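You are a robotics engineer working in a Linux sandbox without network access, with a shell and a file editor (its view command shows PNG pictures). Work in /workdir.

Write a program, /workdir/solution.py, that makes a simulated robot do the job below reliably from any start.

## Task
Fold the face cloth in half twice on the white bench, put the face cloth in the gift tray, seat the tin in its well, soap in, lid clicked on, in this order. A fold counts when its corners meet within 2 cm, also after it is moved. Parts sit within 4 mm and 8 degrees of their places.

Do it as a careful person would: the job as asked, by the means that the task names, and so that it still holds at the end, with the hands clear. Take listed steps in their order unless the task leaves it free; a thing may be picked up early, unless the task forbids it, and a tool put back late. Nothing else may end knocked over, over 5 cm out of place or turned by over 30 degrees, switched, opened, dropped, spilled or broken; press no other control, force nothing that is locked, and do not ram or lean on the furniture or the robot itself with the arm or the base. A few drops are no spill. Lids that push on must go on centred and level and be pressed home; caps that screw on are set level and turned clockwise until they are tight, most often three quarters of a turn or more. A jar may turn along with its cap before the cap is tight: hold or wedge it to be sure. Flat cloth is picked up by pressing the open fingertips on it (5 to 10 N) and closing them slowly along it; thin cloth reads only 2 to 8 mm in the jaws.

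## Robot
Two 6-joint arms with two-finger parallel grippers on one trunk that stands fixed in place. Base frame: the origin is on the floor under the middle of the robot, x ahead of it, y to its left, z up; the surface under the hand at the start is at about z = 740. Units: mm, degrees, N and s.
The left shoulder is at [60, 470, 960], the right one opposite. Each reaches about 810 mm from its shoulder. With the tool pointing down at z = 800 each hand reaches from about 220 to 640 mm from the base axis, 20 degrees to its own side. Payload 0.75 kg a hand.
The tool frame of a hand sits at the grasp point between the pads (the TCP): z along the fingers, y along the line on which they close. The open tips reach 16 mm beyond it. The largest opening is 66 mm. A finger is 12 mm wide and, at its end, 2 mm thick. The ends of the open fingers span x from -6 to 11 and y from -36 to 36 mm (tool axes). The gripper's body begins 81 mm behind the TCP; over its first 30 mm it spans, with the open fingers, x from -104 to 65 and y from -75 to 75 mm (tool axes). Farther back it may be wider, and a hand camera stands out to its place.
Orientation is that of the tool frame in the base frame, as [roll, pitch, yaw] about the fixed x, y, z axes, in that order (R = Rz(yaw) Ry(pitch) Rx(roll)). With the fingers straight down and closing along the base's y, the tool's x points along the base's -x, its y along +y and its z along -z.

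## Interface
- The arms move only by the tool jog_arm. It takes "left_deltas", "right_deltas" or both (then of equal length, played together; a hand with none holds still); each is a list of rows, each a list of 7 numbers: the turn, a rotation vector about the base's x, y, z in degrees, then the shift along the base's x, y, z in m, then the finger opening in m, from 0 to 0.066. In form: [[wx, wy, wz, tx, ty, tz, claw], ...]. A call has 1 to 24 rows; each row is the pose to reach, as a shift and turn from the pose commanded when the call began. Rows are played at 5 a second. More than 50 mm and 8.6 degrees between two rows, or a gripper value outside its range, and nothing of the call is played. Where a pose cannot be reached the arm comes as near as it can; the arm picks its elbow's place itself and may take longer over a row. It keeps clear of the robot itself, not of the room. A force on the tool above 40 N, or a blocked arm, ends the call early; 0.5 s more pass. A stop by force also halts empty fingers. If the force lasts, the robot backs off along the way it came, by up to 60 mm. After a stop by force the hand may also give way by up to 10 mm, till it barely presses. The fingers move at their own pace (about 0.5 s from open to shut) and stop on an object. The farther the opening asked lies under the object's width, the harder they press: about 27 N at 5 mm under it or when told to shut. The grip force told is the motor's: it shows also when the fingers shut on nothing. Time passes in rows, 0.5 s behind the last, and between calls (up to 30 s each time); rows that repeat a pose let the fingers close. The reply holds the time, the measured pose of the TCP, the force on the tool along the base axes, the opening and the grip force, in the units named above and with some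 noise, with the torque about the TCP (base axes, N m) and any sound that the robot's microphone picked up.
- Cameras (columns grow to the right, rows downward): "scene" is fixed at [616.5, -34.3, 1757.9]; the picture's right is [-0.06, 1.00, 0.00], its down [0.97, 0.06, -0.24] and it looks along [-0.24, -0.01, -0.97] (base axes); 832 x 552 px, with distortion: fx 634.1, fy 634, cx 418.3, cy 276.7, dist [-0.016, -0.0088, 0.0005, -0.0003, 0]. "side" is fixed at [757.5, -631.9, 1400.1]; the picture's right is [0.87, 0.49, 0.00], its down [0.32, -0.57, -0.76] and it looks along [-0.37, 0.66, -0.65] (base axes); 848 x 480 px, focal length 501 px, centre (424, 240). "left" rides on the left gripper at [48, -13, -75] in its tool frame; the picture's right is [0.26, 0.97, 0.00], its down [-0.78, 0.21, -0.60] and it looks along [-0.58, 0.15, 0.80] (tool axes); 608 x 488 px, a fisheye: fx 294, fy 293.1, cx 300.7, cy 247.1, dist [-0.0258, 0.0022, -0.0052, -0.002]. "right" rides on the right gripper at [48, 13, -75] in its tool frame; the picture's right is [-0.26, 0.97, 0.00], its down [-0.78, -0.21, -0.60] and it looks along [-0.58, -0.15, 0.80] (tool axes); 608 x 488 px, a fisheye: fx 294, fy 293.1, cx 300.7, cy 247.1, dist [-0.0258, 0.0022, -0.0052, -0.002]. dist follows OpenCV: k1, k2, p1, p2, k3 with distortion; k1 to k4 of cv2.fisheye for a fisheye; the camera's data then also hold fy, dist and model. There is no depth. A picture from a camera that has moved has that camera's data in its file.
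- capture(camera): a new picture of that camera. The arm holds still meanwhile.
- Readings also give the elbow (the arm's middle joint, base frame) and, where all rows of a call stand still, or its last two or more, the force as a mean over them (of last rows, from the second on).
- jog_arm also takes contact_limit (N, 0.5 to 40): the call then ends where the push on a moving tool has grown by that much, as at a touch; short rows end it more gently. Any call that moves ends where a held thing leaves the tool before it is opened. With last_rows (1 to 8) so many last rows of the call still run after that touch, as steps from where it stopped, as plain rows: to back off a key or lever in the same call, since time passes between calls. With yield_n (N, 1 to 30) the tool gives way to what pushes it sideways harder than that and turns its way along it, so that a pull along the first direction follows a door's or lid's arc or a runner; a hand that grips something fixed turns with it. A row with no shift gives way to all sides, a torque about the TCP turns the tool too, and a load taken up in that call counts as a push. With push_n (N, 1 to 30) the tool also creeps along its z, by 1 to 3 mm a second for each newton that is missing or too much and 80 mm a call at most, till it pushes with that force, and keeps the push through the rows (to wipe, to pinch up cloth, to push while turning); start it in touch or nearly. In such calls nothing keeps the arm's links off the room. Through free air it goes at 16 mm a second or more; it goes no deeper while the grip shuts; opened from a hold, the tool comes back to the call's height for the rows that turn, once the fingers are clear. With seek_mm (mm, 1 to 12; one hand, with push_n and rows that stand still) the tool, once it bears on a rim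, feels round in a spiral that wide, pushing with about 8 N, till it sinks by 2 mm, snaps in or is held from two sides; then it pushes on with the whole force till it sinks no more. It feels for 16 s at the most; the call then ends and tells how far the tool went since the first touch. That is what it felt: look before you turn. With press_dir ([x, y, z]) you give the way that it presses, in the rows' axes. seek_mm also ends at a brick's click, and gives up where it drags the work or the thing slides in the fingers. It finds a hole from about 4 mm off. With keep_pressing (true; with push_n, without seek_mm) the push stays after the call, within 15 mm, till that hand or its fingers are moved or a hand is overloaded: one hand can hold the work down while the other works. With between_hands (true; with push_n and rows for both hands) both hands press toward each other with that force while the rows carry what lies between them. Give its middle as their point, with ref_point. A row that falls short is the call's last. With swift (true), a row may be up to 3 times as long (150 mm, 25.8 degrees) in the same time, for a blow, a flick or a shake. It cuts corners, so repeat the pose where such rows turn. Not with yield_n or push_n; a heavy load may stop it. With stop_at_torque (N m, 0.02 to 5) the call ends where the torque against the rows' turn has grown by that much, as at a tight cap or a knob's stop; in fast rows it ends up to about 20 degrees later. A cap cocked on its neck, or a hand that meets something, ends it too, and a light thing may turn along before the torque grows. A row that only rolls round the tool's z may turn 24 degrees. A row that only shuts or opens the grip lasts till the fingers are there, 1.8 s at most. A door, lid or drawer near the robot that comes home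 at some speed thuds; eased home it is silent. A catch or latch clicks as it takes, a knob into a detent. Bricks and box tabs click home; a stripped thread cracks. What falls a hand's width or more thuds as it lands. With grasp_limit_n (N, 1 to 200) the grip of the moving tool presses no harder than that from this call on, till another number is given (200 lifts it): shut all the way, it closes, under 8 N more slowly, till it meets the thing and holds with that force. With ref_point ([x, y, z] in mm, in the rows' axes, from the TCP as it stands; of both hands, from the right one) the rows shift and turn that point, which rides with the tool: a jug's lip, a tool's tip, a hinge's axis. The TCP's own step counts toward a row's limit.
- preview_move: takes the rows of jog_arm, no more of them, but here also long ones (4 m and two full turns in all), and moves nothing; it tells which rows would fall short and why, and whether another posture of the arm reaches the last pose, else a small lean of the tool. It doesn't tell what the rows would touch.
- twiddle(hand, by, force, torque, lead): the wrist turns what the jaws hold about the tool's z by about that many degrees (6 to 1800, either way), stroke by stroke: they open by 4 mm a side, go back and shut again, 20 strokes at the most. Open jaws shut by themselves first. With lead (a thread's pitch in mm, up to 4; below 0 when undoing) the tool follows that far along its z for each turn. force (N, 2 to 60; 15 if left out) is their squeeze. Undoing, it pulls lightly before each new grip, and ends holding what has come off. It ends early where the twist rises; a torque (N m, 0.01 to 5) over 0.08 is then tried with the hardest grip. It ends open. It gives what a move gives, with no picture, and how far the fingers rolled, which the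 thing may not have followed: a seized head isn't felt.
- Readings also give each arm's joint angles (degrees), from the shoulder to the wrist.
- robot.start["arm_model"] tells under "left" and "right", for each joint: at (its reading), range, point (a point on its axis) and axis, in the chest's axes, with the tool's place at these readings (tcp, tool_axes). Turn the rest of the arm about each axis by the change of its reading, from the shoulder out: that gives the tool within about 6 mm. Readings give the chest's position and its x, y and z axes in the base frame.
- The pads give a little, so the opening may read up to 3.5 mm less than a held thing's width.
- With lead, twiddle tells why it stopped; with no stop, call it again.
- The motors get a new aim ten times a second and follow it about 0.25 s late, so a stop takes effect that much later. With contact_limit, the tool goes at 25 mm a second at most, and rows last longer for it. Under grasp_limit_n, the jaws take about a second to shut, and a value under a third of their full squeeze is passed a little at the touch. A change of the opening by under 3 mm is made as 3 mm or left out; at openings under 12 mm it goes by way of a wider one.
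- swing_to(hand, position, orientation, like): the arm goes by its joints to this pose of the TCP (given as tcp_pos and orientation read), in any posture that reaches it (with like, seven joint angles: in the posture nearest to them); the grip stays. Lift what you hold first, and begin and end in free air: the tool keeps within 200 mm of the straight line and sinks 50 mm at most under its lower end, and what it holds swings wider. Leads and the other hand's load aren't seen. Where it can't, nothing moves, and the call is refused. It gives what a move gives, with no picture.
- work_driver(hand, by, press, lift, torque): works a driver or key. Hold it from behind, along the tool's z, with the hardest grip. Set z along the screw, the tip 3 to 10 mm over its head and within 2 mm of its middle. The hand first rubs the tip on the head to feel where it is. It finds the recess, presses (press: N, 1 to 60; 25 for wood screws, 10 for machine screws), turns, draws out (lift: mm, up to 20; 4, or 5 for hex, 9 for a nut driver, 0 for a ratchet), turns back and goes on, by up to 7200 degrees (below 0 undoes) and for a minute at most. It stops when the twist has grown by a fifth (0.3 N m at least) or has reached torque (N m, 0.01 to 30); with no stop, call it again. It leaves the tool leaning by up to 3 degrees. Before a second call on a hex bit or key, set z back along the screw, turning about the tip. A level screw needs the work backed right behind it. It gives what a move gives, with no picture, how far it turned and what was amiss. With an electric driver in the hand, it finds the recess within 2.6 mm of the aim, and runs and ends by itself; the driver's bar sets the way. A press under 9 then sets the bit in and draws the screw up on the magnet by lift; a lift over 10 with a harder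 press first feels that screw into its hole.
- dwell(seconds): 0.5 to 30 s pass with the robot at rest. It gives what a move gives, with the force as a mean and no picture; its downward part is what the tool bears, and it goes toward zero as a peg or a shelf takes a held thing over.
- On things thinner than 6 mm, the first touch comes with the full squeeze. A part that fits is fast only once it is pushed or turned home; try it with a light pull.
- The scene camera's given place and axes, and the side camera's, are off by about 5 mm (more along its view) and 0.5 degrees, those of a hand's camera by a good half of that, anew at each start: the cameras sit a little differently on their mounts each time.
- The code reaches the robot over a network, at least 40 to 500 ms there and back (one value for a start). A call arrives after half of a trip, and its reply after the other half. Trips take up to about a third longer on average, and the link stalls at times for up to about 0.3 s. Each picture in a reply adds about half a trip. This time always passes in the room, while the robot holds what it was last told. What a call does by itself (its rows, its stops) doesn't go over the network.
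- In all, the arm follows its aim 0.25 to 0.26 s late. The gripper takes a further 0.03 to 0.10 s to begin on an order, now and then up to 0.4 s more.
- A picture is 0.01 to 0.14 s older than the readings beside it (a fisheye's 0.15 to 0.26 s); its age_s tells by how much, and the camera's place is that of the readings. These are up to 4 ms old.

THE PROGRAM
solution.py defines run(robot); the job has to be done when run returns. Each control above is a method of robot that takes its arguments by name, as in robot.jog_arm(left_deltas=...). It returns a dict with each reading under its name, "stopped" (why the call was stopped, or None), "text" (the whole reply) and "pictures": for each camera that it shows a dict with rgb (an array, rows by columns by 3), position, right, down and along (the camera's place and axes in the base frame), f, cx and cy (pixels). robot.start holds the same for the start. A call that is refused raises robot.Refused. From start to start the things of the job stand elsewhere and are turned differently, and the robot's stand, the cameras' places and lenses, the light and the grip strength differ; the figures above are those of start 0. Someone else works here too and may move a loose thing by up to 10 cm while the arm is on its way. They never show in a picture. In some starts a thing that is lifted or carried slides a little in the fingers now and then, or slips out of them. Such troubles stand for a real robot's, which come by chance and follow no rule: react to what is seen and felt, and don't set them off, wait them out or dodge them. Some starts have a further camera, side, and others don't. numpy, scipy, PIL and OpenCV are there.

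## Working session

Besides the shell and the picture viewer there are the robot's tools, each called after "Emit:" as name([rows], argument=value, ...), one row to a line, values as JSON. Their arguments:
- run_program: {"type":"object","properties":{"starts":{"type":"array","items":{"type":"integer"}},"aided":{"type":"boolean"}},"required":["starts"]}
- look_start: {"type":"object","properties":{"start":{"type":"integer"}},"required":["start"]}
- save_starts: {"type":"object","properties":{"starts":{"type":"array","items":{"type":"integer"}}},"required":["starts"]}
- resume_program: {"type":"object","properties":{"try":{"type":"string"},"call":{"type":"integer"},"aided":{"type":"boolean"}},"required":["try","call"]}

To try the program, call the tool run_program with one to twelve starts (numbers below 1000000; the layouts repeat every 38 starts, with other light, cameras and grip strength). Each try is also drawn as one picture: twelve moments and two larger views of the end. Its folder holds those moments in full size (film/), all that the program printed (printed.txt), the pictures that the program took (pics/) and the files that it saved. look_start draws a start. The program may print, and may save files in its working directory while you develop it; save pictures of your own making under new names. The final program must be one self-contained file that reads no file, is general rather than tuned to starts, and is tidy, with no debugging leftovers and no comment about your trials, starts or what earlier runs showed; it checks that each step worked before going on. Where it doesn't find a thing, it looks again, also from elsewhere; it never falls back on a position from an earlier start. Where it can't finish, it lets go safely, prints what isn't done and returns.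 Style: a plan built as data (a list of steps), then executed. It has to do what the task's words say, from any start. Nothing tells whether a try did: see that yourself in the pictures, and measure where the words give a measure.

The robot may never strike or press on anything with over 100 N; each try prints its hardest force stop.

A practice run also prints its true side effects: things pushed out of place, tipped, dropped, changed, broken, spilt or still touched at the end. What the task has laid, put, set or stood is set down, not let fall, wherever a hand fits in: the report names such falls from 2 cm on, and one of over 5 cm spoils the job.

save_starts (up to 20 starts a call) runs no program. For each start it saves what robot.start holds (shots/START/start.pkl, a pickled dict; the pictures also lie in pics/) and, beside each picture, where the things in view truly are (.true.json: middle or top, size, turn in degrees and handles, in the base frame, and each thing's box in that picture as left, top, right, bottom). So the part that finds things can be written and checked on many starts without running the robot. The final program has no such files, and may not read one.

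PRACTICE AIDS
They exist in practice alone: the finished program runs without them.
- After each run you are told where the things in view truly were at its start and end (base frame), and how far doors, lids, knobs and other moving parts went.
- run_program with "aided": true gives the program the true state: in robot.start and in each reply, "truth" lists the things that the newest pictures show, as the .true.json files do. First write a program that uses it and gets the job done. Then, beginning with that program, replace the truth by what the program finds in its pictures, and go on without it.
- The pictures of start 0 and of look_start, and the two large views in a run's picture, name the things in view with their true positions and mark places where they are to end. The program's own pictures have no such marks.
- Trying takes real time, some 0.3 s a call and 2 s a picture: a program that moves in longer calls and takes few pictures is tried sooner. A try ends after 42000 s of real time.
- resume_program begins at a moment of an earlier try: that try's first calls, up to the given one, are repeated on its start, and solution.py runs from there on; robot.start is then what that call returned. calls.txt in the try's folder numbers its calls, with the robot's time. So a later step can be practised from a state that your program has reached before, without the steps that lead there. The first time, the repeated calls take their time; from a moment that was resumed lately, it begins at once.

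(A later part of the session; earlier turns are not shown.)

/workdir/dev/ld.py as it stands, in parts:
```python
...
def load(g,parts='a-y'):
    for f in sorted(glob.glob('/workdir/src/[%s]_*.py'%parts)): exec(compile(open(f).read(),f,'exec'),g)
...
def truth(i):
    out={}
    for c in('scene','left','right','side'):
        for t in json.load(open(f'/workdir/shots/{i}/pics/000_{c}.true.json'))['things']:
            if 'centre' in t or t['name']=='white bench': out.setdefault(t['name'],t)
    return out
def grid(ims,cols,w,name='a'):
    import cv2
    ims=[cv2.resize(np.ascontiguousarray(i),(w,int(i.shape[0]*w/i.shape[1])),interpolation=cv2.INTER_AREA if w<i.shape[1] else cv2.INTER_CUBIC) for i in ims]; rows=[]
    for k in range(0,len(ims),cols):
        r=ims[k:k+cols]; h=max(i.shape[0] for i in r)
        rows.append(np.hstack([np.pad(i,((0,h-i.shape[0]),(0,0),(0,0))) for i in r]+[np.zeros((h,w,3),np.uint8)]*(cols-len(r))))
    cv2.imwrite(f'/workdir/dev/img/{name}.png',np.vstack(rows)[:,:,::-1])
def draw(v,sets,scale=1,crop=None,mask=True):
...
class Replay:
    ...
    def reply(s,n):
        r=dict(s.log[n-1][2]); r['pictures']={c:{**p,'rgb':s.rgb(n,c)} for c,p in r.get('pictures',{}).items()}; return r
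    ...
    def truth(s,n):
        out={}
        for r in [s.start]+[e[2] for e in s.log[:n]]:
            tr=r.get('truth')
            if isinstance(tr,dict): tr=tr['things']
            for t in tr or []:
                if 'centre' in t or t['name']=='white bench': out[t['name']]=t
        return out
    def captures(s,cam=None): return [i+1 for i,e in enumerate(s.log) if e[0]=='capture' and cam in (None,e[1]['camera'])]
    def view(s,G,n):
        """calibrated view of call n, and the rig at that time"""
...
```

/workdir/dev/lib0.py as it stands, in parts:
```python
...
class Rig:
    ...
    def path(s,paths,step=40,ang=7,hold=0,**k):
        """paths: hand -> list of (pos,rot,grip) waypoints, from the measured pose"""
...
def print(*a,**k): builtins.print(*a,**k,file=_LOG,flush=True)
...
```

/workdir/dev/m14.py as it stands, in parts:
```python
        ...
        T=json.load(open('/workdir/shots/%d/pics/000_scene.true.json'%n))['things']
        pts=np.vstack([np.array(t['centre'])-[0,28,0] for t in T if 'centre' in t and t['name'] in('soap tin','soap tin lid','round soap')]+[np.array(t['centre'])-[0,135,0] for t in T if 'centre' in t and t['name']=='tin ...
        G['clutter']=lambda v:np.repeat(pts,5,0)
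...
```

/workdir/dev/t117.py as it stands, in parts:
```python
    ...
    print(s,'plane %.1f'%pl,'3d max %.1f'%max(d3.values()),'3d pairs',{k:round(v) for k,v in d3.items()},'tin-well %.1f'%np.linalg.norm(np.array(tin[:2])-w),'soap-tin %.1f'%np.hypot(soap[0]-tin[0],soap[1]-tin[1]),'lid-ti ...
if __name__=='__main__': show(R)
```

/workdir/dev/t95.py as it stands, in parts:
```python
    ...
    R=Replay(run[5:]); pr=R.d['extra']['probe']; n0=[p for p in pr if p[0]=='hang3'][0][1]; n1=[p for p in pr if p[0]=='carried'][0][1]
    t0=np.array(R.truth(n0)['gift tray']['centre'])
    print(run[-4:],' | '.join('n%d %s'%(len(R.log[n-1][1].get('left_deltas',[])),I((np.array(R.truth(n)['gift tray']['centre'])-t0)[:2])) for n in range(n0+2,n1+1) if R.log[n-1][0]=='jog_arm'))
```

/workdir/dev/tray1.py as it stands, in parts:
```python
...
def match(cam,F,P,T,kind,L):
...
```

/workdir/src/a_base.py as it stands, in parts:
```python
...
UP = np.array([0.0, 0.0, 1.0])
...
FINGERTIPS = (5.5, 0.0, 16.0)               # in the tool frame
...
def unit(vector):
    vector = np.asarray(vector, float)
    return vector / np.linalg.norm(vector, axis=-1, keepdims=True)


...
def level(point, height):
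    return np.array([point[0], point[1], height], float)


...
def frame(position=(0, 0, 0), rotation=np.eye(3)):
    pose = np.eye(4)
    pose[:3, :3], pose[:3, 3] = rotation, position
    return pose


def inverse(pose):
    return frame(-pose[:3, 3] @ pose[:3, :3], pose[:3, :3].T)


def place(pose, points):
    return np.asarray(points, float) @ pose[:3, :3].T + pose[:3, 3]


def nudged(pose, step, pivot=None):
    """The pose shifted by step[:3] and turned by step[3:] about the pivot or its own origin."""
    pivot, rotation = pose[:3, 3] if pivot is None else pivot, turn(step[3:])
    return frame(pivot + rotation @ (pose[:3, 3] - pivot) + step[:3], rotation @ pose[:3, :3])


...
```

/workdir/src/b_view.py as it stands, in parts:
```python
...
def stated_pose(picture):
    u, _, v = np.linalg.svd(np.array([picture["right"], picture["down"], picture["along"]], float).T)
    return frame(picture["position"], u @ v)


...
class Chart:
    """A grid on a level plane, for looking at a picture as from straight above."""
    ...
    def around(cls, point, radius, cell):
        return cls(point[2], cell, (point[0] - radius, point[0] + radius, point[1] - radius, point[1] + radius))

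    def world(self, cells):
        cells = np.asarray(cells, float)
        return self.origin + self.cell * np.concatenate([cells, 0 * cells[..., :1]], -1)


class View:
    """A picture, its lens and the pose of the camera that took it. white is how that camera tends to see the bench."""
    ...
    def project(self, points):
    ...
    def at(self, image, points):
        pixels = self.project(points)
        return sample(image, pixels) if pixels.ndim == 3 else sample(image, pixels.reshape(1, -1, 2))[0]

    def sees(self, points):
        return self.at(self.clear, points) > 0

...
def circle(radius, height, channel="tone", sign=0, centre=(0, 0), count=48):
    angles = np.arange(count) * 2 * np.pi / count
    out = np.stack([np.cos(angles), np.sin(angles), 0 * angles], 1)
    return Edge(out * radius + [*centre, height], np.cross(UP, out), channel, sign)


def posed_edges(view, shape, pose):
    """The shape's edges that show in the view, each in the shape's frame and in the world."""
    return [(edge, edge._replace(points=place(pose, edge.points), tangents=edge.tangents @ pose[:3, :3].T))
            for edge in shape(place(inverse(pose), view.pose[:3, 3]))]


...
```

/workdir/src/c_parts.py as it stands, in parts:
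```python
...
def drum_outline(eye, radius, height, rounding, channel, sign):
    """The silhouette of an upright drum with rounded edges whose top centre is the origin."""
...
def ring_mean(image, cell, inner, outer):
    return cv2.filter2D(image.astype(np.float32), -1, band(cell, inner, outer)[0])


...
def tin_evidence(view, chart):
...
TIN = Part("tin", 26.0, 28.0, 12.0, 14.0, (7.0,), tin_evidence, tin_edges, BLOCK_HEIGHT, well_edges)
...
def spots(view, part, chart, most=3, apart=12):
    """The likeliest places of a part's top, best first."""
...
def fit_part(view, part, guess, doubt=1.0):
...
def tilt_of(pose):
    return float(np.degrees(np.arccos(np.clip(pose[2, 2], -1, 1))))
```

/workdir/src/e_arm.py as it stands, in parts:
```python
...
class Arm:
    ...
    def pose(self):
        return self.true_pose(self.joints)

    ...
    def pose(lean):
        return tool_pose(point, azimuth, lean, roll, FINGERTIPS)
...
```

View /workdir/runs/062_start243/film.png

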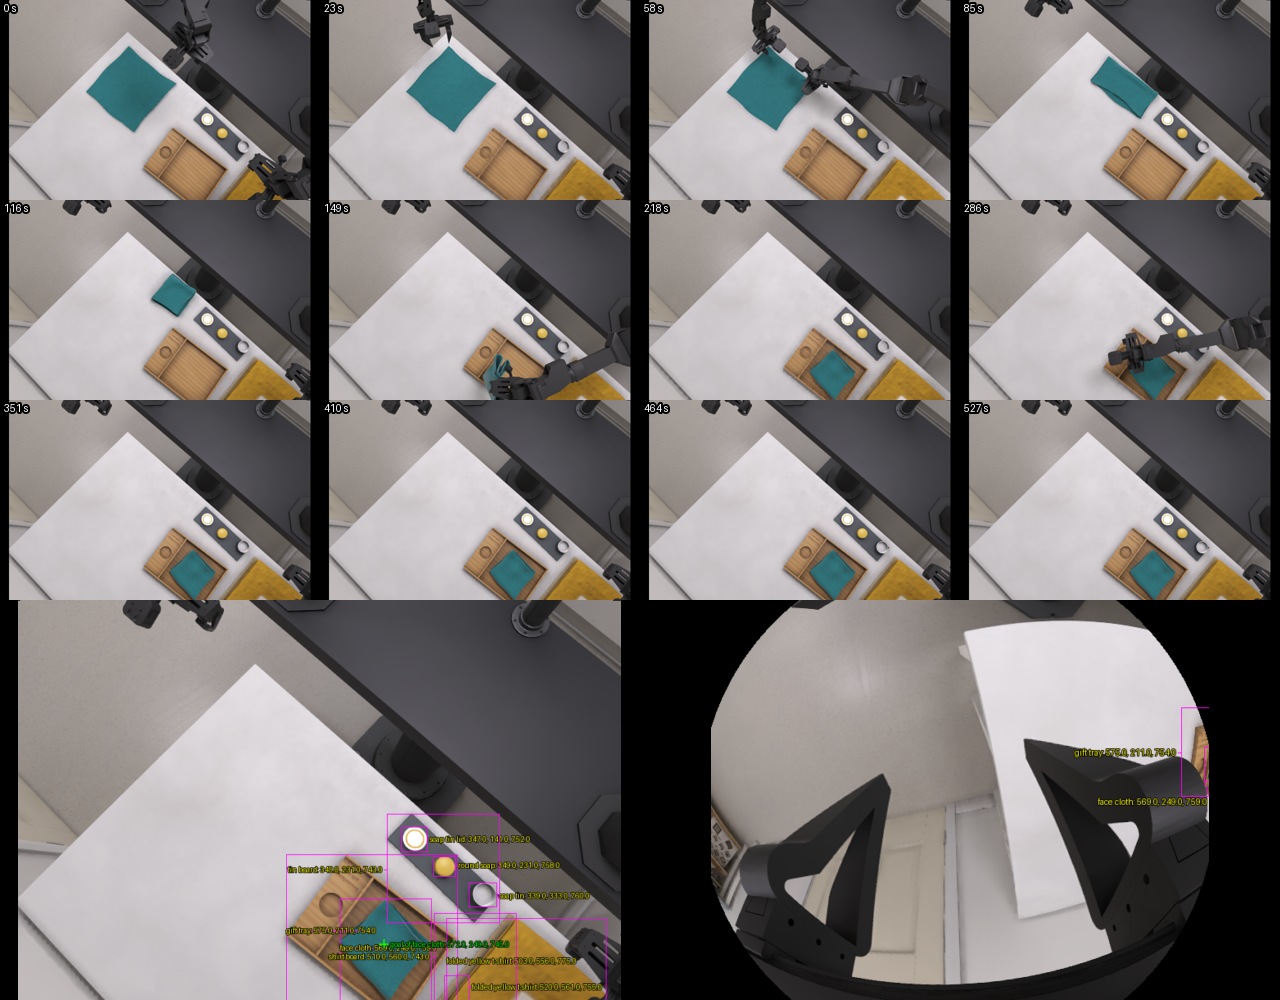

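```bash
cd /workdir; cat dev/ld.py | cut -c1-200; cat runs/062_start243/pics/109_left.json; ls dev/t*.py | wc -l; grep -l "find_part\|tin_edges" dev/t*.py
```

```text
import glob,pickle,json,sys,time
import numpy as np
np.set_printoptions(precision=2,suppress=True,linewidth=200)
def load(g,parts='a-y'):
    for f in sorted(glob.glob('/workdir/src/[%s]_*.py'%parts)): exec(compile(open(f).read(),f,'exec'),g)
def start(i): return pickle.load(open(f'/workdir/shots/{i}/start.pkl','rb'))
def truth(i):
    out={}
    for c in('scene','left','right','side'):
        for t in json.load(open(f'/workdir/shots/{i}/pics/000_{c}.true.json'))['things']:
            if 'centre' in t or t['name']=='white bench': out.setdefault(t['name'],t)
    return out
def grid(ims,cols,w,name='a'):
    import cv2
    ims=[cv2.resize(np.ascontiguousarray(i),(w,int(i.shape[0]*w/i.shape[1])),interpolation=cv2.INTER_AREA if w<i.shape[1] else cv2.INTER_CUBIC) for i in ims]; rows=[]
    for k in range(0,len(ims),cols):
        r=ims[k:k+cols]; h=max(i.shape[0] for i in r)
        rows.append(np.hstack([np.pad(i,((0,h-i.shape[0]),(0,0),(0,0))) for i in r]+[np.zeros((h,w,3),np.uint8)]*(cols-len(r))))
    cv2.imwrite(f'/workdir/dev/img/{name}.png',np.vstack(rows)[:,:,::-1])
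def draw(v,sets,scale=1,crop=None,mask=True):
    import cv2
    im=v.rgb.copy()
    if mask: im[v.clear==0]=im[v.clear==0]*0.6+[70,0,70]
    im=cv2.resize(im.astype(np.uint8),None,fx=scale,fy=scale,interpolation=cv2.INTER_CUBIC)
    for P,col in sets:
        for p in v.project(P).reshape(-1,3-1): cv2.circle(im,(int(round((p[0]+.5)*scale-.5)),int(round((p[1]+.5)*scale-.5))),1,col,-1)
    if crop is not None:
        c=v.project(crop[0])*scale; r=crop[1]*scale; im=np.pad(im,((r,r),(r,r),(0,0))); im=im[int(c[1]):int(c[1])+2*r,int(c[0]):int(c[0])+2*r]
    return im
class Replay:
    class Refused(Exception): pass
    def __init__(s,run):
        import cv2,re
        s.dir='/workdir/runs/'+run; s.d=pickle.load(open(s.dir+'/log.pkl','rb')); s.log=s.d['log']; s.n=0
        s.start=s.d.get('start') or start(int(re.search(r'start(\d+)',run).group(1)))
        for c,p in s.start['pictures'].items():
            if 'rgb' not in p: p['rgb']=s.rgb(0,c) 
    def rgb(s,n,c):
        import cv2
        fs=[f for f in sorted(glob.glob(s.dir+'/pics/*.png')) if '/000_' not in f]
        f=fs[s.captures().index(n)] if n else f'{s.dir}/pics/000_{c}.png'; assert c in f.split('/')[-1]
        return cv2.imread(f)[:,:,::-1].copy() if __import__('os').path.exists(f) else np.zeros((8,8,3),np.uint8)
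    def reply(s,n):
        r=dict(s.log[n-1][2]); r['pictures']={c:{**p,'rgb':s.rgb(n,c)} for c,p in r.get('pictures',{}).items()}; return r
    def __getattr__(s,name):
        def call(**k):
            s.n+=1; assert s.log[s.n-1][0]==name,(s.n,name,s.log[s.n-1][0]); return s.reply(s.n)
        return call
    def truth(s,n):
        out={}
        for r in [s.start]+[e[2] for e in s.log[:n]]:
            tr=r.get('truth')
            if isinstance(tr,dict): tr=tr['things']
            for t in tr or []:
                if 'centre' in t or t['name']=='white bench': out[t['name']]=t
        return out
    def captures(s,cam=None): return [i+1 for i,e in enumerate(s.log) if e[0]=='capture' and cam in (None,e[1]['camera'])]
    def view(s,G,n):
        """calibrated view of call n, and the rig at that time"""
        rig=G['Rig'](s); rig.fixed=s.d['fixed']
        for h,a in rig.arms.items(): a.offsets,a.shift,a.mount=s.d['cal'][h]
        for e in s.log[:n][::-1]:
            if 'time' in e[2]:
                for a in rig.arms.values(): a.read(e[2])
                break
        s.n=n-1; return rig.look(s.log[n-1][1]['camera']),rig
def scatter(x,y,c=None,title='',w=300,h=240,lines=False):
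    import cv2
    im=np.full((h,w,3),255,np.uint8); x,y=np.asarray(x,float),np.asarray(y,float)
    lo=np.array([x.min(),y.min()]); hi=np.array([x.max(),y.max()]); sp=np.maximum(hi-lo,1e-6)
    f=lambda a,b:(int(10+(a-lo[0])/sp[0]*(w-20)),int(h-22-(b-lo[1])/sp[1]*(h-44)))
    cv2.line(im,f(lo[0],0),f(hi[0],0),(200,200,200)); cv2.line(im,f(0,lo[1]),f(0,hi[1]),(200,200,200))
    for i in range(len(x)):
        u=0 if c is None else float(np.clip(c[i],-1,1)); cv2.circle(im,f(x[i],y[i]),2,(int(120+135*u),int(120-120*abs(u)),int(120-135*u)) if abs(u)<.88 else ((255,0,0) if u>0 else (0,0,255)),-1)
    cv2.putText(im,'%s y %.2f..%.2f'%(title,lo[1],hi[1]),(4,13),0,.42,(0,0,0)); cv2.putText(im,'x %.2f..%.2f'%(lo[0],hi[0]),(4,h-5),0,.42,(0,0,0)); cv2.rectangle(im,(0,0),(w-1,h-1),(0,0,0)); return im
{"position": [339.3, 415.6, 906.7], "right": [0.9929, -0.056, -0.1055], "down": [0.0571, -0.5536, 0.8308], "along": [-0.1049, -0.8309, -0.5464], "f": 294.0, "cx": 300.7, "cy": 247.1, "fy": 293.1, "dist": [-0.0258, 0.0022, -0.0052, -0.002], "model": "fisheye", "age_s": 0.234}110
dev/t43.py
dev/t9.py
```

```bash
cd /workdir; python3 - <<'E'
import cv2,numpy as np
d='runs/062_start243/pics/'
ims=[cv2.imread(d+n+'.png') for n in ['109_left','111_left','114_left','116_left','119_left','121_left','231_left','235_left','240_left']]
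ims=[cv2.resize(i,(456,366)) for i in ims]
cv2.imwrite('dev/img/a.png',np.vstack([np.hstack(ims[k:k+3]) for k in (0,3,6)]))
E
```

```text
(no output)
```

View /workdir/dev/img/a.png

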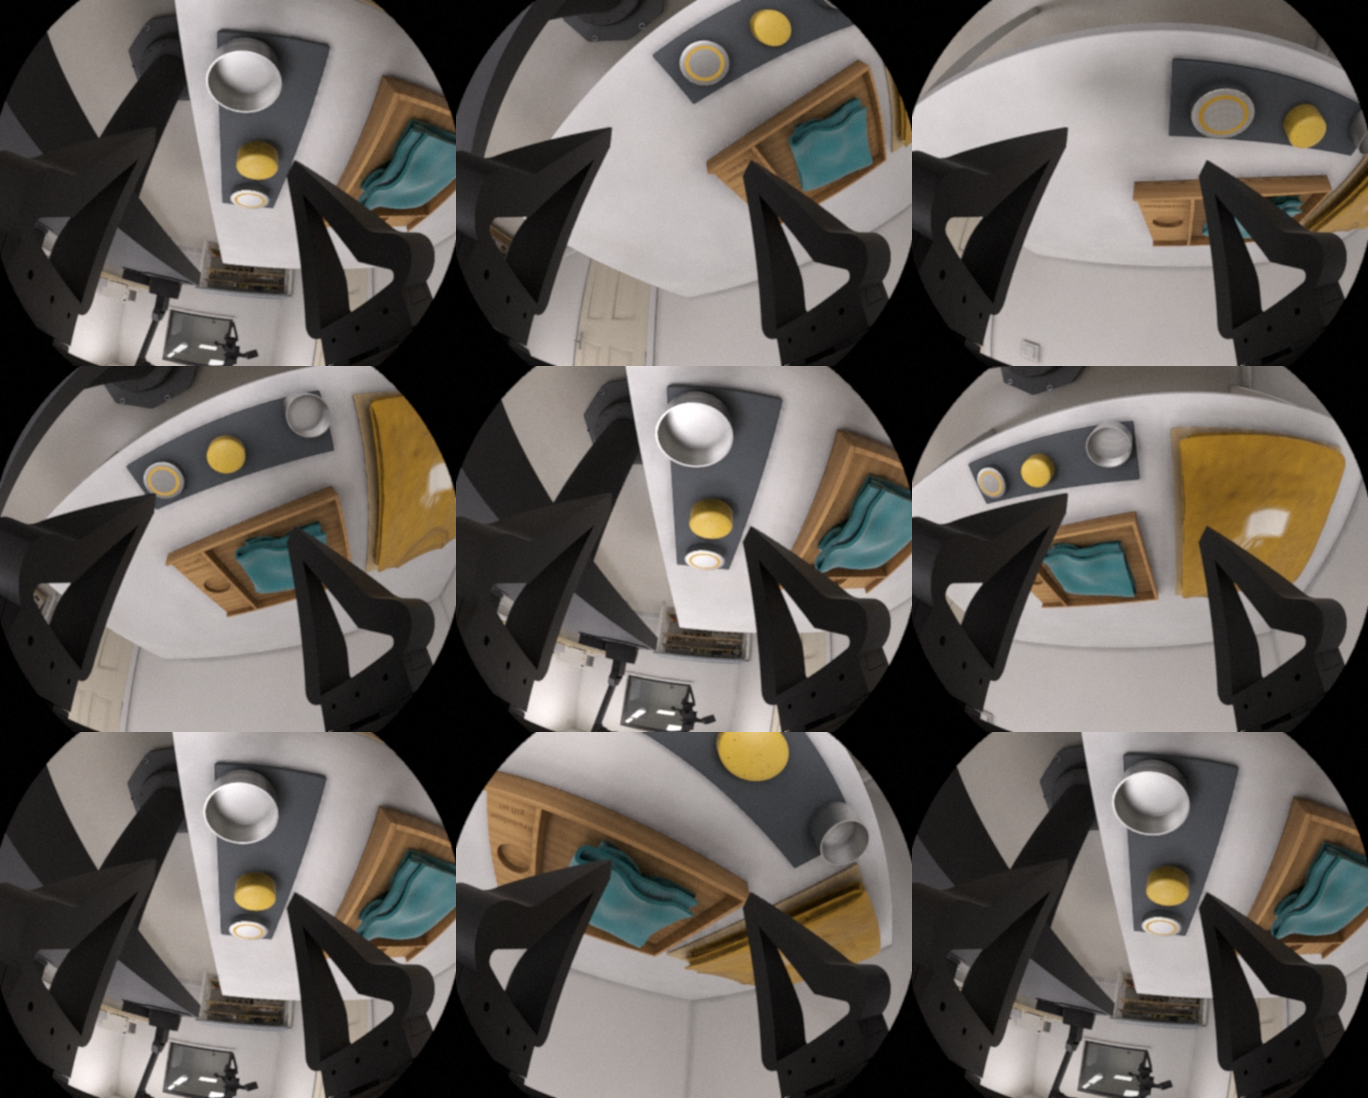

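```bash
cd /workdir; cat dev/t43.py | cut -c1-220; sed -n '/^def calibrate_left/,$p' src/f_cal.py
```

```text
import sys; sys.path.insert(0,'/workdir/dev')
from ld import *
G={}; load(G); globals().update(G)
ims=[]
PARTS={'tin':TIN,'soap':SOAP,'lid':LID}
for spec in sys.argv[1:]:
    run,tag,name,k=spec.split(':'); R=Replay(run); P=R.d['extra']['probe']
    idx=[i for i,p in enumerate(P) if p[0]==tag and p[4][0]==name][int(k)]; p=P[idx]; v,rig=R.view(G,max(c for c in R.captures('left') if c<=p[1])); sets=[]; c=rig.left.tips
    if p[4][1]: pose=p[4][1][0]; sets.append((np.vstack([e.points for _,e in posed_edges(v,PARTS[name].edges,pose)]),(255,0,0))); c=pose[:3,3]-UP*15
    if idx+1<len(P) and P[idx+1][0]=='well':
        T=P[idx+1][4][0][0]; sets.append((np.vstack([e.points for _,e in posed_edges(v,tray_edges,T)]),(0,255,0)))
        if name!='tin': sets.append((np.vstack([e.points for _,e in posed_edges(v,tin_edges,T@frame((112,0,33)))]),(0,255,255)))
    ims.append(draw(v,sets,2,(c,160),mask=False))
grid(ims,3,600)
def calibrate_left(job):
    """Learns how the left arm and the scene camera are off, with the tray as their common landmark."""
    rig = job.rig
    rough = job.search("tray", lambda view: find_tray(view, [15, 15, 8, 0.5, 0.5, 5]))
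    yaw = azimuth_of(rough.pose[:3, 0])
    guess = upright(rough.pose)
    sightings = sight(job, "left", guess[:3, 3], lambda view: find_tray(view, [20, 20, 15, 3, 3, 5], yaw))
    job.tray = adjust(rig.left, sightings, guess, [8, 8, 1])
    scene = rig.look("scene")
    fit = fit_tray([scene], job.tray, [5, 5, 8, 0.5, 0.5, 0.5], scene.pose[:3, 3])
    if fit.support < 0.55:
        raise Trouble("the tray has moved")
    rig.fixed["scene"] = job.tray @ inverse(fit.pose) @ scene.pose


def calibrate_right(job):
    """Learns how the right arm is off, with the cloth as the landmark."""
    outline = job.search("cloth", cloth_outline)
    job.near_edge = bench_edges(job.scene, outline)[0]
    landmark = frame(outline.mean(0))
    edges = [outline_edge(outline - outline.mean(0))]
    sightings = sight(job, "right", landmark[:3, 3], lambda view: fit_shape(
        [view], lambda _eye: edges, landmark, [20, 20, 15, 3, 3, 5], (45, 30, 15, 8, 4, 3, 2)))
    adjust(job.rig.right, sightings, landmark, [1, 1, 0.2])
```

```bash
cd /workdir; cat > dev/t119.py <<'E'
import sys; sys.path.insert(0,'/workdir/dev')
from ld import *
G={}; load(G); globals().update(G)
d='runs/062_start243/pics/'
def pic(n):
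    p=json.load(open(d+n+'.json')); p['rgb']=cv2.imread(d+n+'.png')[:,:,::-1].copy(); return p
p0=pic('000_left'); white=View(p0,stated_pose(p0)).white; print('white',white)
ims=[]
for n in ['109_left','119_left','231_left','240_left']:
    p=pic(n); v=View(p,stated_pose(p),white); print(n,'white',v.white)
    near=np.array([332,336,774.]); ch=Chart.around(near,100,1.0); ev=tin_evidence(v,ch)
    _,peak,_,cell=cv2.minMaxLoc(ev); s=ch.world(cell)
    shade=v.at(v.shade,ch.points)
    parts=[ring_mean(x,1.0,0,22)[cell[1],cell[0]] for x in (v.at(v.yellow,ch.points)>0.08,v.at(v.teal,ch.points)>0.2,shade<0.55)]
    f=fit_part(v,TIN,frame(s)); print('  peak %.2f'%peak,s,'notmetal',np.array(parts),'sup %.2f seen %.2f'%(f.support,f.seen),f.pose[:3,3],'tilt %.1f'%tilt_of(f.pose))
    for e,pe in posed_edges(v,tin_edges,f.pose):
        found,nor,good=v.match(pe,2); r=((v.project(pe.points)-found)*nor).sum(1); print('    ',e.channel,len(good),good.sum(),(good&(np.abs(r)<0.8)).sum())
    ims.append(draw(v,[(np.vstack([e.points for _,e in posed_edges(v,tin_edges,f.pose)]),(255,0,0))],4,(f.pose[:3,3]-UP*8,80),mask=False))
grid(ims,2,640)
E
python3 dev/t119.py
```

```text
white [197.49 190.69 189.82]
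109_left white [206.55 200.08 199.59]
  peak 1.14 [334. 340. 774.] notmetal [-0.  0.  0.] sup 0.49 seen 1.00 [333.14 338.11 770.9 ] tilt 1.6
     shade 72 37 36
     tone 48 44 23
     tone 5 3 3
     tone 5 5 2
119_left white [221.33 214.13 213.99]
  peak 1.15 [334. 340. 774.] notmetal [-0.  0.  0.] sup 0.47 seen 1.00 [333.31 338.54 771.23] tilt 1.2
     shade 72 37 35
     tone 48 45 22
     tone 5 4 3
     tone 5 4 1
231_left white [217.94 211.16 210.85]
  peak 1.13 [334. 340. 774.] notmetal [ 0.  0. -0.] sup 0.49 seen 1.00 [332.85 338.18 771.16] tilt 2.0
     shade 72 38 36
     tone 48 46 24
     tone 5 4 3
     tone 5 4 1
240_left white [199.61 193.32 193.13]
  peak 1.16 [334. 340. 774.] notmetal [0. 0. 0.] sup 0.52 seen 1.00 [333.25 338.22 771.33] tilt 1.3
     shade 72 36 34
     tone 48 46 28
     tone 5 4 3
     tone 5 5 3
```

View /workdir/dev/img/a.png

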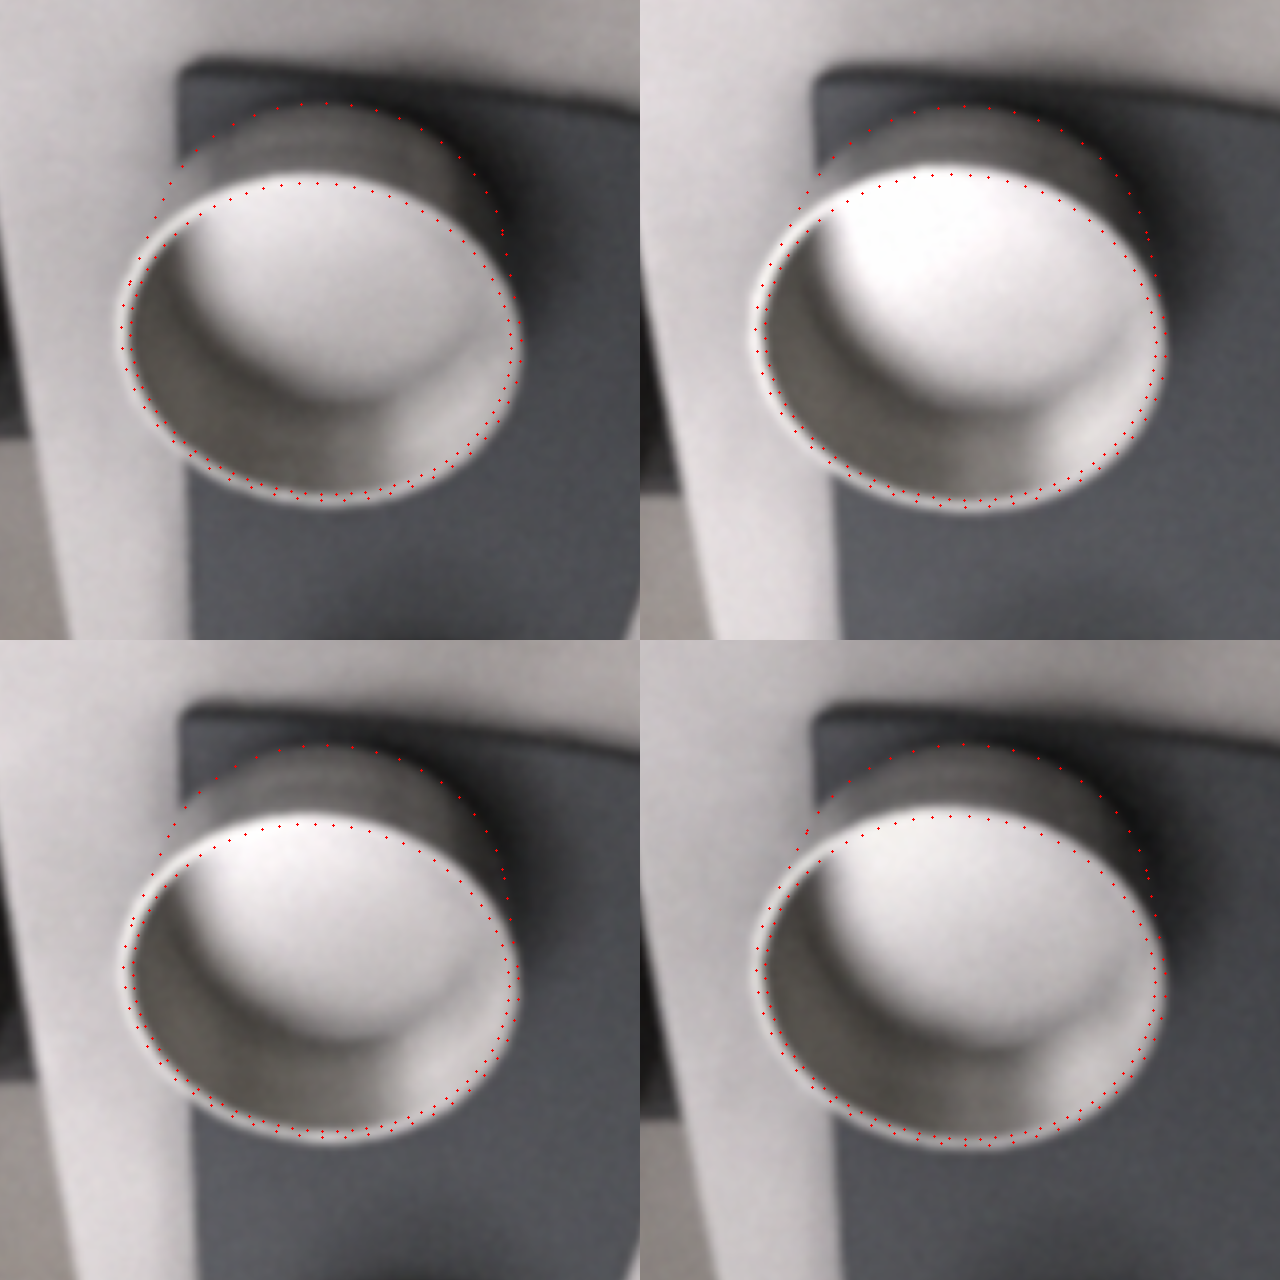

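```bash
cd /workdir; nproc; cat > dev/t120.py <<'E'
# dataset of part views from aided runs
import sys; sys.path.insert(0,'/workdir/dev')
from ld import *
import os
G={}; load(G); globals().update(G)
out=[]
for d in sorted(glob.glob('runs/0[3-6]*_start*')):
    if not os.path.exists(d+'/log.pkl') or len(glob.glob(d+'/pics/*.png'))<10: continue
    try: R=Replay(d[5:])
    except Exception as e: continue
    P=R.d['extra'].get('parts',[])
    n=0
    for p in P:
        if p[0] in('spot','hover','held','seated') :
            name,f=p[4][:2]
            try: cap=max(c for c in R.captures('left') if c<=p[1]); f_=sorted(x for x in glob.glob(d+'/pics/*.png') if '/000_' not in x)[R.captures().index(cap)]
            except Exception: continue
            t=p[5].get({'tin':'soap tin','soap':'round soap','lid':'soap tin lid'}[name])
            out.append(dict(run=d[5:],tag=p[0],name=name,cap=cap,fit=f,true=t and t['centre'],tilt=t and t['tilt'],arm=p[2],width=p[3])); n+=1
pickle.dump(out,open('dev/partviews.pkl','wb'))
import collections
print(collections.Counter((o['name'],o['tag'],o['fit'] is not None) for o in out)); print(collections.Counter(o['run'][:3] for o in out))
for name in('tin','soap','lid'):
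  for tag in('spot','hover','held','seated'):
    s=np.sort([o['fit'][1] for o in out if o['name']==name and o['tag']==tag and o['fit']])
    if len(s): print(name,tag,len(s),s[:8],np.median(s))
E
python3 dev/t120.py
```

```text
2
Counter({('soap', 'held', True): 127, ('tin', 'held', True): 119, ('lid', 'seated', True): 73, ('soap', 'spot', False): 66, ('lid', 'held', True): 57, ('soap', 'spot', True): 52, ('soap', 'hover', True): 52, ('tin', 'spot', True): 45, ('tin', 'hover', True): 45, ('lid', 'spot', True): 40, ('lid', 'hover', True): 35, ('lid', 'seated', False): 21, ('tin', 'spot', False): 15, ('lid', 'spot', False): 1})
Counter({'041': 233, '049': 217, '059': 169, '060': 99, '038': 11, '039': 11, '040': 8})
tin spot 45 [0.51 0.52 0.52 0.52 0.54 0.55 0.55 0.55] 0.6
tin hover 45 [0.25 0.55 0.59 0.61 0.62 0.63 0.63 0.64] 0.7153846153846154
tin held 119 [0.47 0.71 0.73 0.73 0.73 0.73 0.74 0.74] 0.7872340425531915
soap spot 52 [0.83 0.9  0.9  0.91 0.93 0.93 0.95 0.95] 0.9827586206896551
soap hover 52 [0.   0.   0.02 0.03 0.03 0.88 0.93 0.93] 0.9827586206896551
soap held 127 [0.74 0.75 0.8  0.84 0.84 0.84 0.84 0.84] 0.9285714285714286
lid spot 40 [0.7  0.75 0.77 0.77 0.77 0.79 0.79 0.84] 0.8766233766233766
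lid hover 35 [0.06 0.06 0.24 0.64 0.74 0.75 0.77 0.77] 0.8506493506493507
lid held 57 [0.75 0.75 0.75 0.76 0.76 0.81 0.82 0.84] 0.9014084507042254
lid seated 73 [0.9  0.9  0.91 0.92 0.92 0.92 0.92 0.92] 0.948051948051948
```

```bash
cd /workdir; cat > dev/t121.py <<'E'
import sys; sys.path.insert(0,'/workdir/dev')
from ld import *
G={}; load(G); globals().update(G)
O=[o for o in pickle.load(open('dev/partviews.pkl','rb')) if o['name']=='tin']
out=[]; R=None
for o in O:
    if R is None or not R.dir.endswith(o['run']): R=Replay(o['run'])
    v,rig=R.view(G,o['cap']); p=R.reply(o['cap'])['pictures']['left']
    t0=R.truth(0)['gift tray']
    out.append({**o,'pic':p,'pose':v.pose,'clear':np.packbits(v.clear),'white':rig.whites['left'],'truth':R.truth(o['cap'])})
pickle.dump(out,open('dev/tinviews.pkl','wb')); print(len(out))
for o in out:
    if o['fit'] is None:
        p=o['pic']; v=View(p,o['pose'],o['white']); c=np.array(o['true']); print(o['run'],o['cap'],'true',c,o['tilt'],'tips',place(o['arm'],FINGERTIPS).round())
E
python3 dev/t121.py
```

```text
224
041_start158 84 true [333. 311. 760.] 0 tips [326. 313. 849.]
041_start158 86 true [333. 311. 760.] 0 tips [464. 569. 844.]
041_start158 88 true [333. 311. 760.] 0 tips [297. 156. 844.]
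041_start158 90 true [333. 311. 760.] 0 tips [382.  88. 837.]
041_start158 94 true [333. 311. 760.] 0 tips [372.  96. 849.]
041_start160 88 true [286. 289. 756.] 12 tips [460. 575. 844.]
041_start160 90 true [286. 289. 756.] 12 tips [377.  78. 839.]
049_start2174 84 true [286. 289. 756.] 12 tips [462. 570. 839.]
060_start2511 21 true [311. 336. 758.] 10 tips [460. 572. 842.]
060_start2522 21 true [375. 446. 759.] 12 tips [376. 455. 843.]
060_start2522 23 true [375. 446. 759.] 12 tips [443. 193. 839.]
060_start2522 25 true [375. 446. 759.] 12 tips [444. 405. 846.]
060_start2522 27 true [375. 446. 759.] 12 tips [446. 453. 845.]
060_start2522 31 true [375. 446. 759.] 12 tips [425. 195. 842.]
060_start2522 33 true [375. 446. 759.] 12 tips [557. 118. 836.]
```

```bash
cd /workdir; cat > dev/t122.py <<'E'
import sys; sys.path.insert(0,'/workdir/dev')
from ld import *
G={}; load(G); globals().update(G)
O=pickle.load(open('dev/tinviews.pkl','rb'))
d='runs/062_start243/pics/'
def pic(n):
    p=json.load(open(d+n+'.json')); p['rgb']=cv2.imread(d+n+'.png')[:,:,::-1].copy(); return p
p0=pic('000_left'); white=View(p0,stated_pose(p0)).white
for n in ['109_left','119_left','231_left','240_left']:
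    p=pic(n); O.append(dict(run='243',cap=n,tag='spot',pic=p,pose=stated_pose(p),white=white,clear=None,fit=None,true=[333,338,758],tilt=0,arm=frame((333,338,850))))
def view(o):
    v=View(o['pic'],o['pose'],o['white'])
    if o['clear'] is not None: v.clear=np.unpackbits(o['clear'])[:v.clear.size].reshape(v.clear.shape)
    return v
def mk(bore,outer,rim,n=72):
    def edges(eye):
        e=[circle(bore,0,'shade',1,count=72)]+drum_outline(eye,outer,28.,0.3,'tone',0)
        if rim:
            ring=circle(outer,0,'shade',-1,count=n); near=ring.points[:,:2]@eye[:2]>outer**2 if rim=='near' else np.ones(n,bool)
            if near.any(): e.append(ring._replace(points=ring.points[near],tangents=ring.tangents[near]))
        return e
    return edges
V={'old':mk(24.7,26,None),'wide':mk(24.7,26.4,None),'near':mk(24.7,26.4,'near'),'all':mk(24.7,26.4,'all'),'all26':mk(24.7,26.0,'all')}
if __name__=='__main__':
    # residuals of each edge kind, in mm, at the stored fit
    res={}
    for o in O:
        if not o['fit'] or o['fit'][1]<0.5: continue
        v=view(o); pose=o['fit'][0]; eye=place(inverse(pose),v.pose[:3,3])
        for k,e in (('bore',circle(24.7,0,'shade',1,count=72)),('outer',circle(26,0,'shade',-1,count=72))):
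            pe=e._replace(points=place(pose,e.points),tangents=e.tangents@pose[:3,:3].T); found,nor,good=v.match(pe,3); good&=v.sees(pe.points)
            r=((found-v.project(pe.points))*nor).sum(1); sc=((v.project(place(pose,e.points+unit(e.points)))-v.project(pe.points))*nor).sum(1)
            near=e.points[:,:2]@eye[:2]>0
            for side,m in (('near',near),('far',~near)):
                if (good&m).sum()>3: res.setdefault((o['tag'],k,side),[]).append((np.median((r/sc)[good&m]),np.median((r*np.sign(sc))[good&m]),(good&m).sum()/max((m&v.sees(pe.points)).sum(),1)))
    for k in sorted(res): a=np.array(res[k]); print(k,len(a),'mm %.2f+-%.2f px %.2f+-%.2f found %.2f'%(a[:,0].mean(),a[:,0].std(),a[:,1].mean(),a[:,1].std(),a[:,2].mean()))
E
python3 dev/t122.py
```

```text
('held', 'bore', 'far') 118 mm 0.02+-0.04 px 0.04+-0.07 found 1.00
('held', 'bore', 'near') 118 mm 0.01+-0.01 px 0.04+-0.02 found 0.91
('held', 'outer', 'far') 116 mm 0.61+-0.22 px 0.88+-0.30 found 0.49
('held', 'outer', 'near') 118 mm 0.06+-0.04 px 0.17+-0.12 found 0.86
('hover', 'bore', 'far') 44 mm -0.12+-0.11 px -0.20+-0.18 found 0.97
('hover', 'bore', 'near') 44 mm 0.01+-0.01 px 0.03+-0.04 found 0.75
('hover', 'outer', 'far') 44 mm 0.40+-0.20 px 0.70+-0.34 found 0.90
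('hover', 'outer', 'near') 44 mm 0.11+-0.07 px 0.32+-0.20 found 0.90
('spot', 'bore', 'far') 45 mm -0.09+-0.11 px -0.14+-0.16 found 0.76
('spot', 'bore', 'near') 45 mm -0.02+-0.04 px -0.04+-0.08 found 0.52
('spot', 'outer', 'far') 45 mm 0.50+-0.24 px 0.74+-0.34 found 0.97
('spot', 'outer', 'near') 45 mm 0.26+-0.15 px 0.47+-0.26 found 0.96
```

```bash
cd /workdir; cat > dev/t123.py <<'E'
import sys; sys.path.insert(0,'/workdir/dev')
from t122 import *
from multiprocessing import Pool
def mk2(rim,sil,bore_n=72,n=72):
    return lambda eye:[circle(24.7,0,'shade',1,count=bore_n),circle(rim,0,'shade',-1,count=n)]+drum_outline(eye,sil,28.,0.3,'tone',0)
V={'old':V['old'],'r3s0':mk2(26.3,26),'r3s3':mk2(26.3,26.3),'r2s2':mk2(26.2,26.2),'r35s2b48':mk2(26.35,26.2,48,72)}
def job(i):
    o=O[i]; v=view(o); out={}; rng=np.random.default_rng(i)
    for k,e in V.items():
        part=TIN._replace(edges=e)
        if o['tag']=='spot':
            near=level(place(o['arm'],FINGERTIPS),771)
            fits=[fit_part(v,part,frame(s)) for s in spots(v,part,Chart.around(near,100,1.0))]
            out[k]=[tuple(f) for f in fits]
        else:
            g=nudged(o['fit'][0],np.r_[np.random.default_rng(i).normal(size=6)*[.8,.8,.8,1.5,1.5,0]])
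            out[k]=[tuple(fit_part(v,part,g,0.7))]
    return out
if __name__=='__main__':
    with Pool(2) as p: res=p.map(job,range(len(O)),4)
    pickle.dump(res,open('dev/t123.pkl','wb'))
    for k in V:
        print('==',k)
        for tag in('spot','hover','held'):
            pos=[];neg=[];err=[]
            for o,r in zip(O,res):
                if o['tag']!=tag: continue
                best=None
                for pose,sup,seen in r[k]:
                    c=place(pose,(0,0,-14)); e=c-o['true']
                    if np.linalg.norm(e[:2])<9:
                        if best is None or sup>best[0]: best=(sup,pose,e)
                    elif seen>0.6 or tag!='spot': neg.append(sup)
                if best:
                    pos.append(best[0])
                    if o['fit']: err.append(np.r_[(best[1][:3,3]-o['fit'][0][:3,3])@o['arm'][:3,:3],best[2][2],abs(tilt_of(best[1])-o['tilt'])])
            err=np.array(err)
            print(tag,len(pos),'low',np.sort(pos)[:6],'med %.2f'%np.median(pos),'| neg',len(neg),np.sort(neg)[::-1][:5],'| d-old(tool),dz,tilt',np.median(err,0),'sd',err.std(0))
E
time python3 dev/t123.py
```

```text
== old
spot 50 low [0.38 0.38 0.46 0.47 0.47 0.47] med 0.58 | neg 105 [0.72 0.72 0.66 0.62 0.46] | d-old(tool),dz,tilt [ 0.    0.   -0.   -0.6   0.43] sd [1.4  0.16 0.26 0.75 1.23]
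hover 42 low [0.55 0.6  0.6  0.62 0.63 0.65] med 0.74 | neg 3 [0.69 0.68 0.25] | d-old(tool),dz,tilt [ 0.   -0.   -0.02  0.12  0.26] sd [0.1  0.03 0.03 0.38 0.29]
held 109 low [0.7  0.73 0.73 0.73 0.74 0.74] med 0.79 | neg 10 [0.84 0.82 0.82 0.81 0.81] | d-old(tool),dz,tilt [-0.   -0.    0.    0.62  0.24] sd [0.18 0.05 0.39 0.44 0.2 ]
== r3s0
spot 49 low [0.56 0.56 0.59 0.61 0.61 0.62] med 0.75 | neg 101 [0.83 0.81 0.76 0.76 0.74] | d-old(tool),dz,tilt [-0.04 -0.09 -0.31 -0.24  0.28] sd [0.12 0.08 0.43 0.42 0.69]
hover 42 low [0.48 0.66 0.66 0.7  0.71 0.72] med 0.80 | neg 3 [0.75 0.7  0.17] | d-old(tool),dz,tilt [-0.11 -0.01  0.02  0.17  0.23] sd [0.14 0.17 0.2  0.35 0.15]
held 109 low [0.57 0.58 0.61 0.61 0.62 0.62] med 0.74 | neg 10 [0.79 0.79 0.78 0.77 0.75] | d-old(tool),dz,tilt [-0.08 -0.03 -0.04  0.72  0.27] sd [0.18 0.06 0.4  0.44 0.13]
== r3s3
spot 49 low [0.58 0.58 0.61 0.65 0.66 0.66] med 0.80 | neg 102 [0.81 0.81 0.8  0.8  0.74] | d-old(tool),dz,tilt [-0.1  -0.08  0.22 -0.69  0.64] sd [0.11 0.07 0.52 0.42 0.72]
hover 42 low [0.59 0.71 0.73 0.74 0.74 0.75] med 0.86 | neg 3 [0.73 0.73 0.21] | d-old(tool),dz,tilt [-0.23  0.01  0.38 -0.11  0.51] sd [0.16 0.19 0.26 0.36 0.18]
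held 109 low [0.61 0.63 0.63 0.64 0.64 0.66] med 0.77 | neg 10 [0.82 0.81 0.79 0.79 0.79] | d-old(tool),dz,tilt [-0.31  0.02  0.36  0.4   0.39] sd [0.18 0.06 0.42 0.44 0.24]
== r2s2
spot 49 low [0.57 0.59 0.59 0.6  0.64 0.66] med 0.78 | neg 103 [0.81 0.81 0.8  0.8  0.74] | d-old(tool),dz,tilt [-0.03 -0.1  -0.17 -0.24  0.64] sd [0.11 0.08 0.53 0.44 0.75]
hover 42 low [0.57 0.71 0.71 0.74 0.75 0.75] med 0.84 | neg 3 [0.76 0.73 0.19] | d-old(tool),dz,tilt [-0.13 -0.01  0.08  0.14  0.51] sd [0.16 0.18 0.25 0.36 0.16]
held 109 low [0.59 0.62 0.63 0.63 0.63 0.64] med 0.77 | neg 10 [0.82 0.82 0.8  0.79 0.77] | d-old(tool),dz,tilt [-0.19  0.02  0.17  0.54  0.36] sd [0.18 0.05 0.41 0.43 0.23]
== r35s2b48
spot 49 low [0.5  0.53 0.62 0.67 0.68 0.72] med 0.81 | neg 95 [0.84 0.84 0.83 0.83 0.76] | d-old(tool),dz,tilt [-0.11 -0.09  0.08 -0.48  0.42] sd [0.46 0.21 0.87 0.69 0.69]
hover 42 low [0.58 0.74 0.74 0.75 0.75 0.75] med 0.88 | neg 3 [0.76 0.74 0.22] | d-old(tool),dz,tilt [-0.25  0.01  0.25 -0.03  0.34] sd [0.16 0.2  0.25 0.36 0.18]
held 109 low [0.55 0.57 0.57 0.59 0.59 0.61] med 0.71 | neg 10 [0.74 0.74 0.73 0.73 0.72] | d-old(tool),dz,tilt [-0.27  0.    0.2   0.54  0.28] sd [0.19 0.07 0.42 0.44 0.18]
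real	1m59.820s
user	3m51.783s
sys	0m4.591s
```

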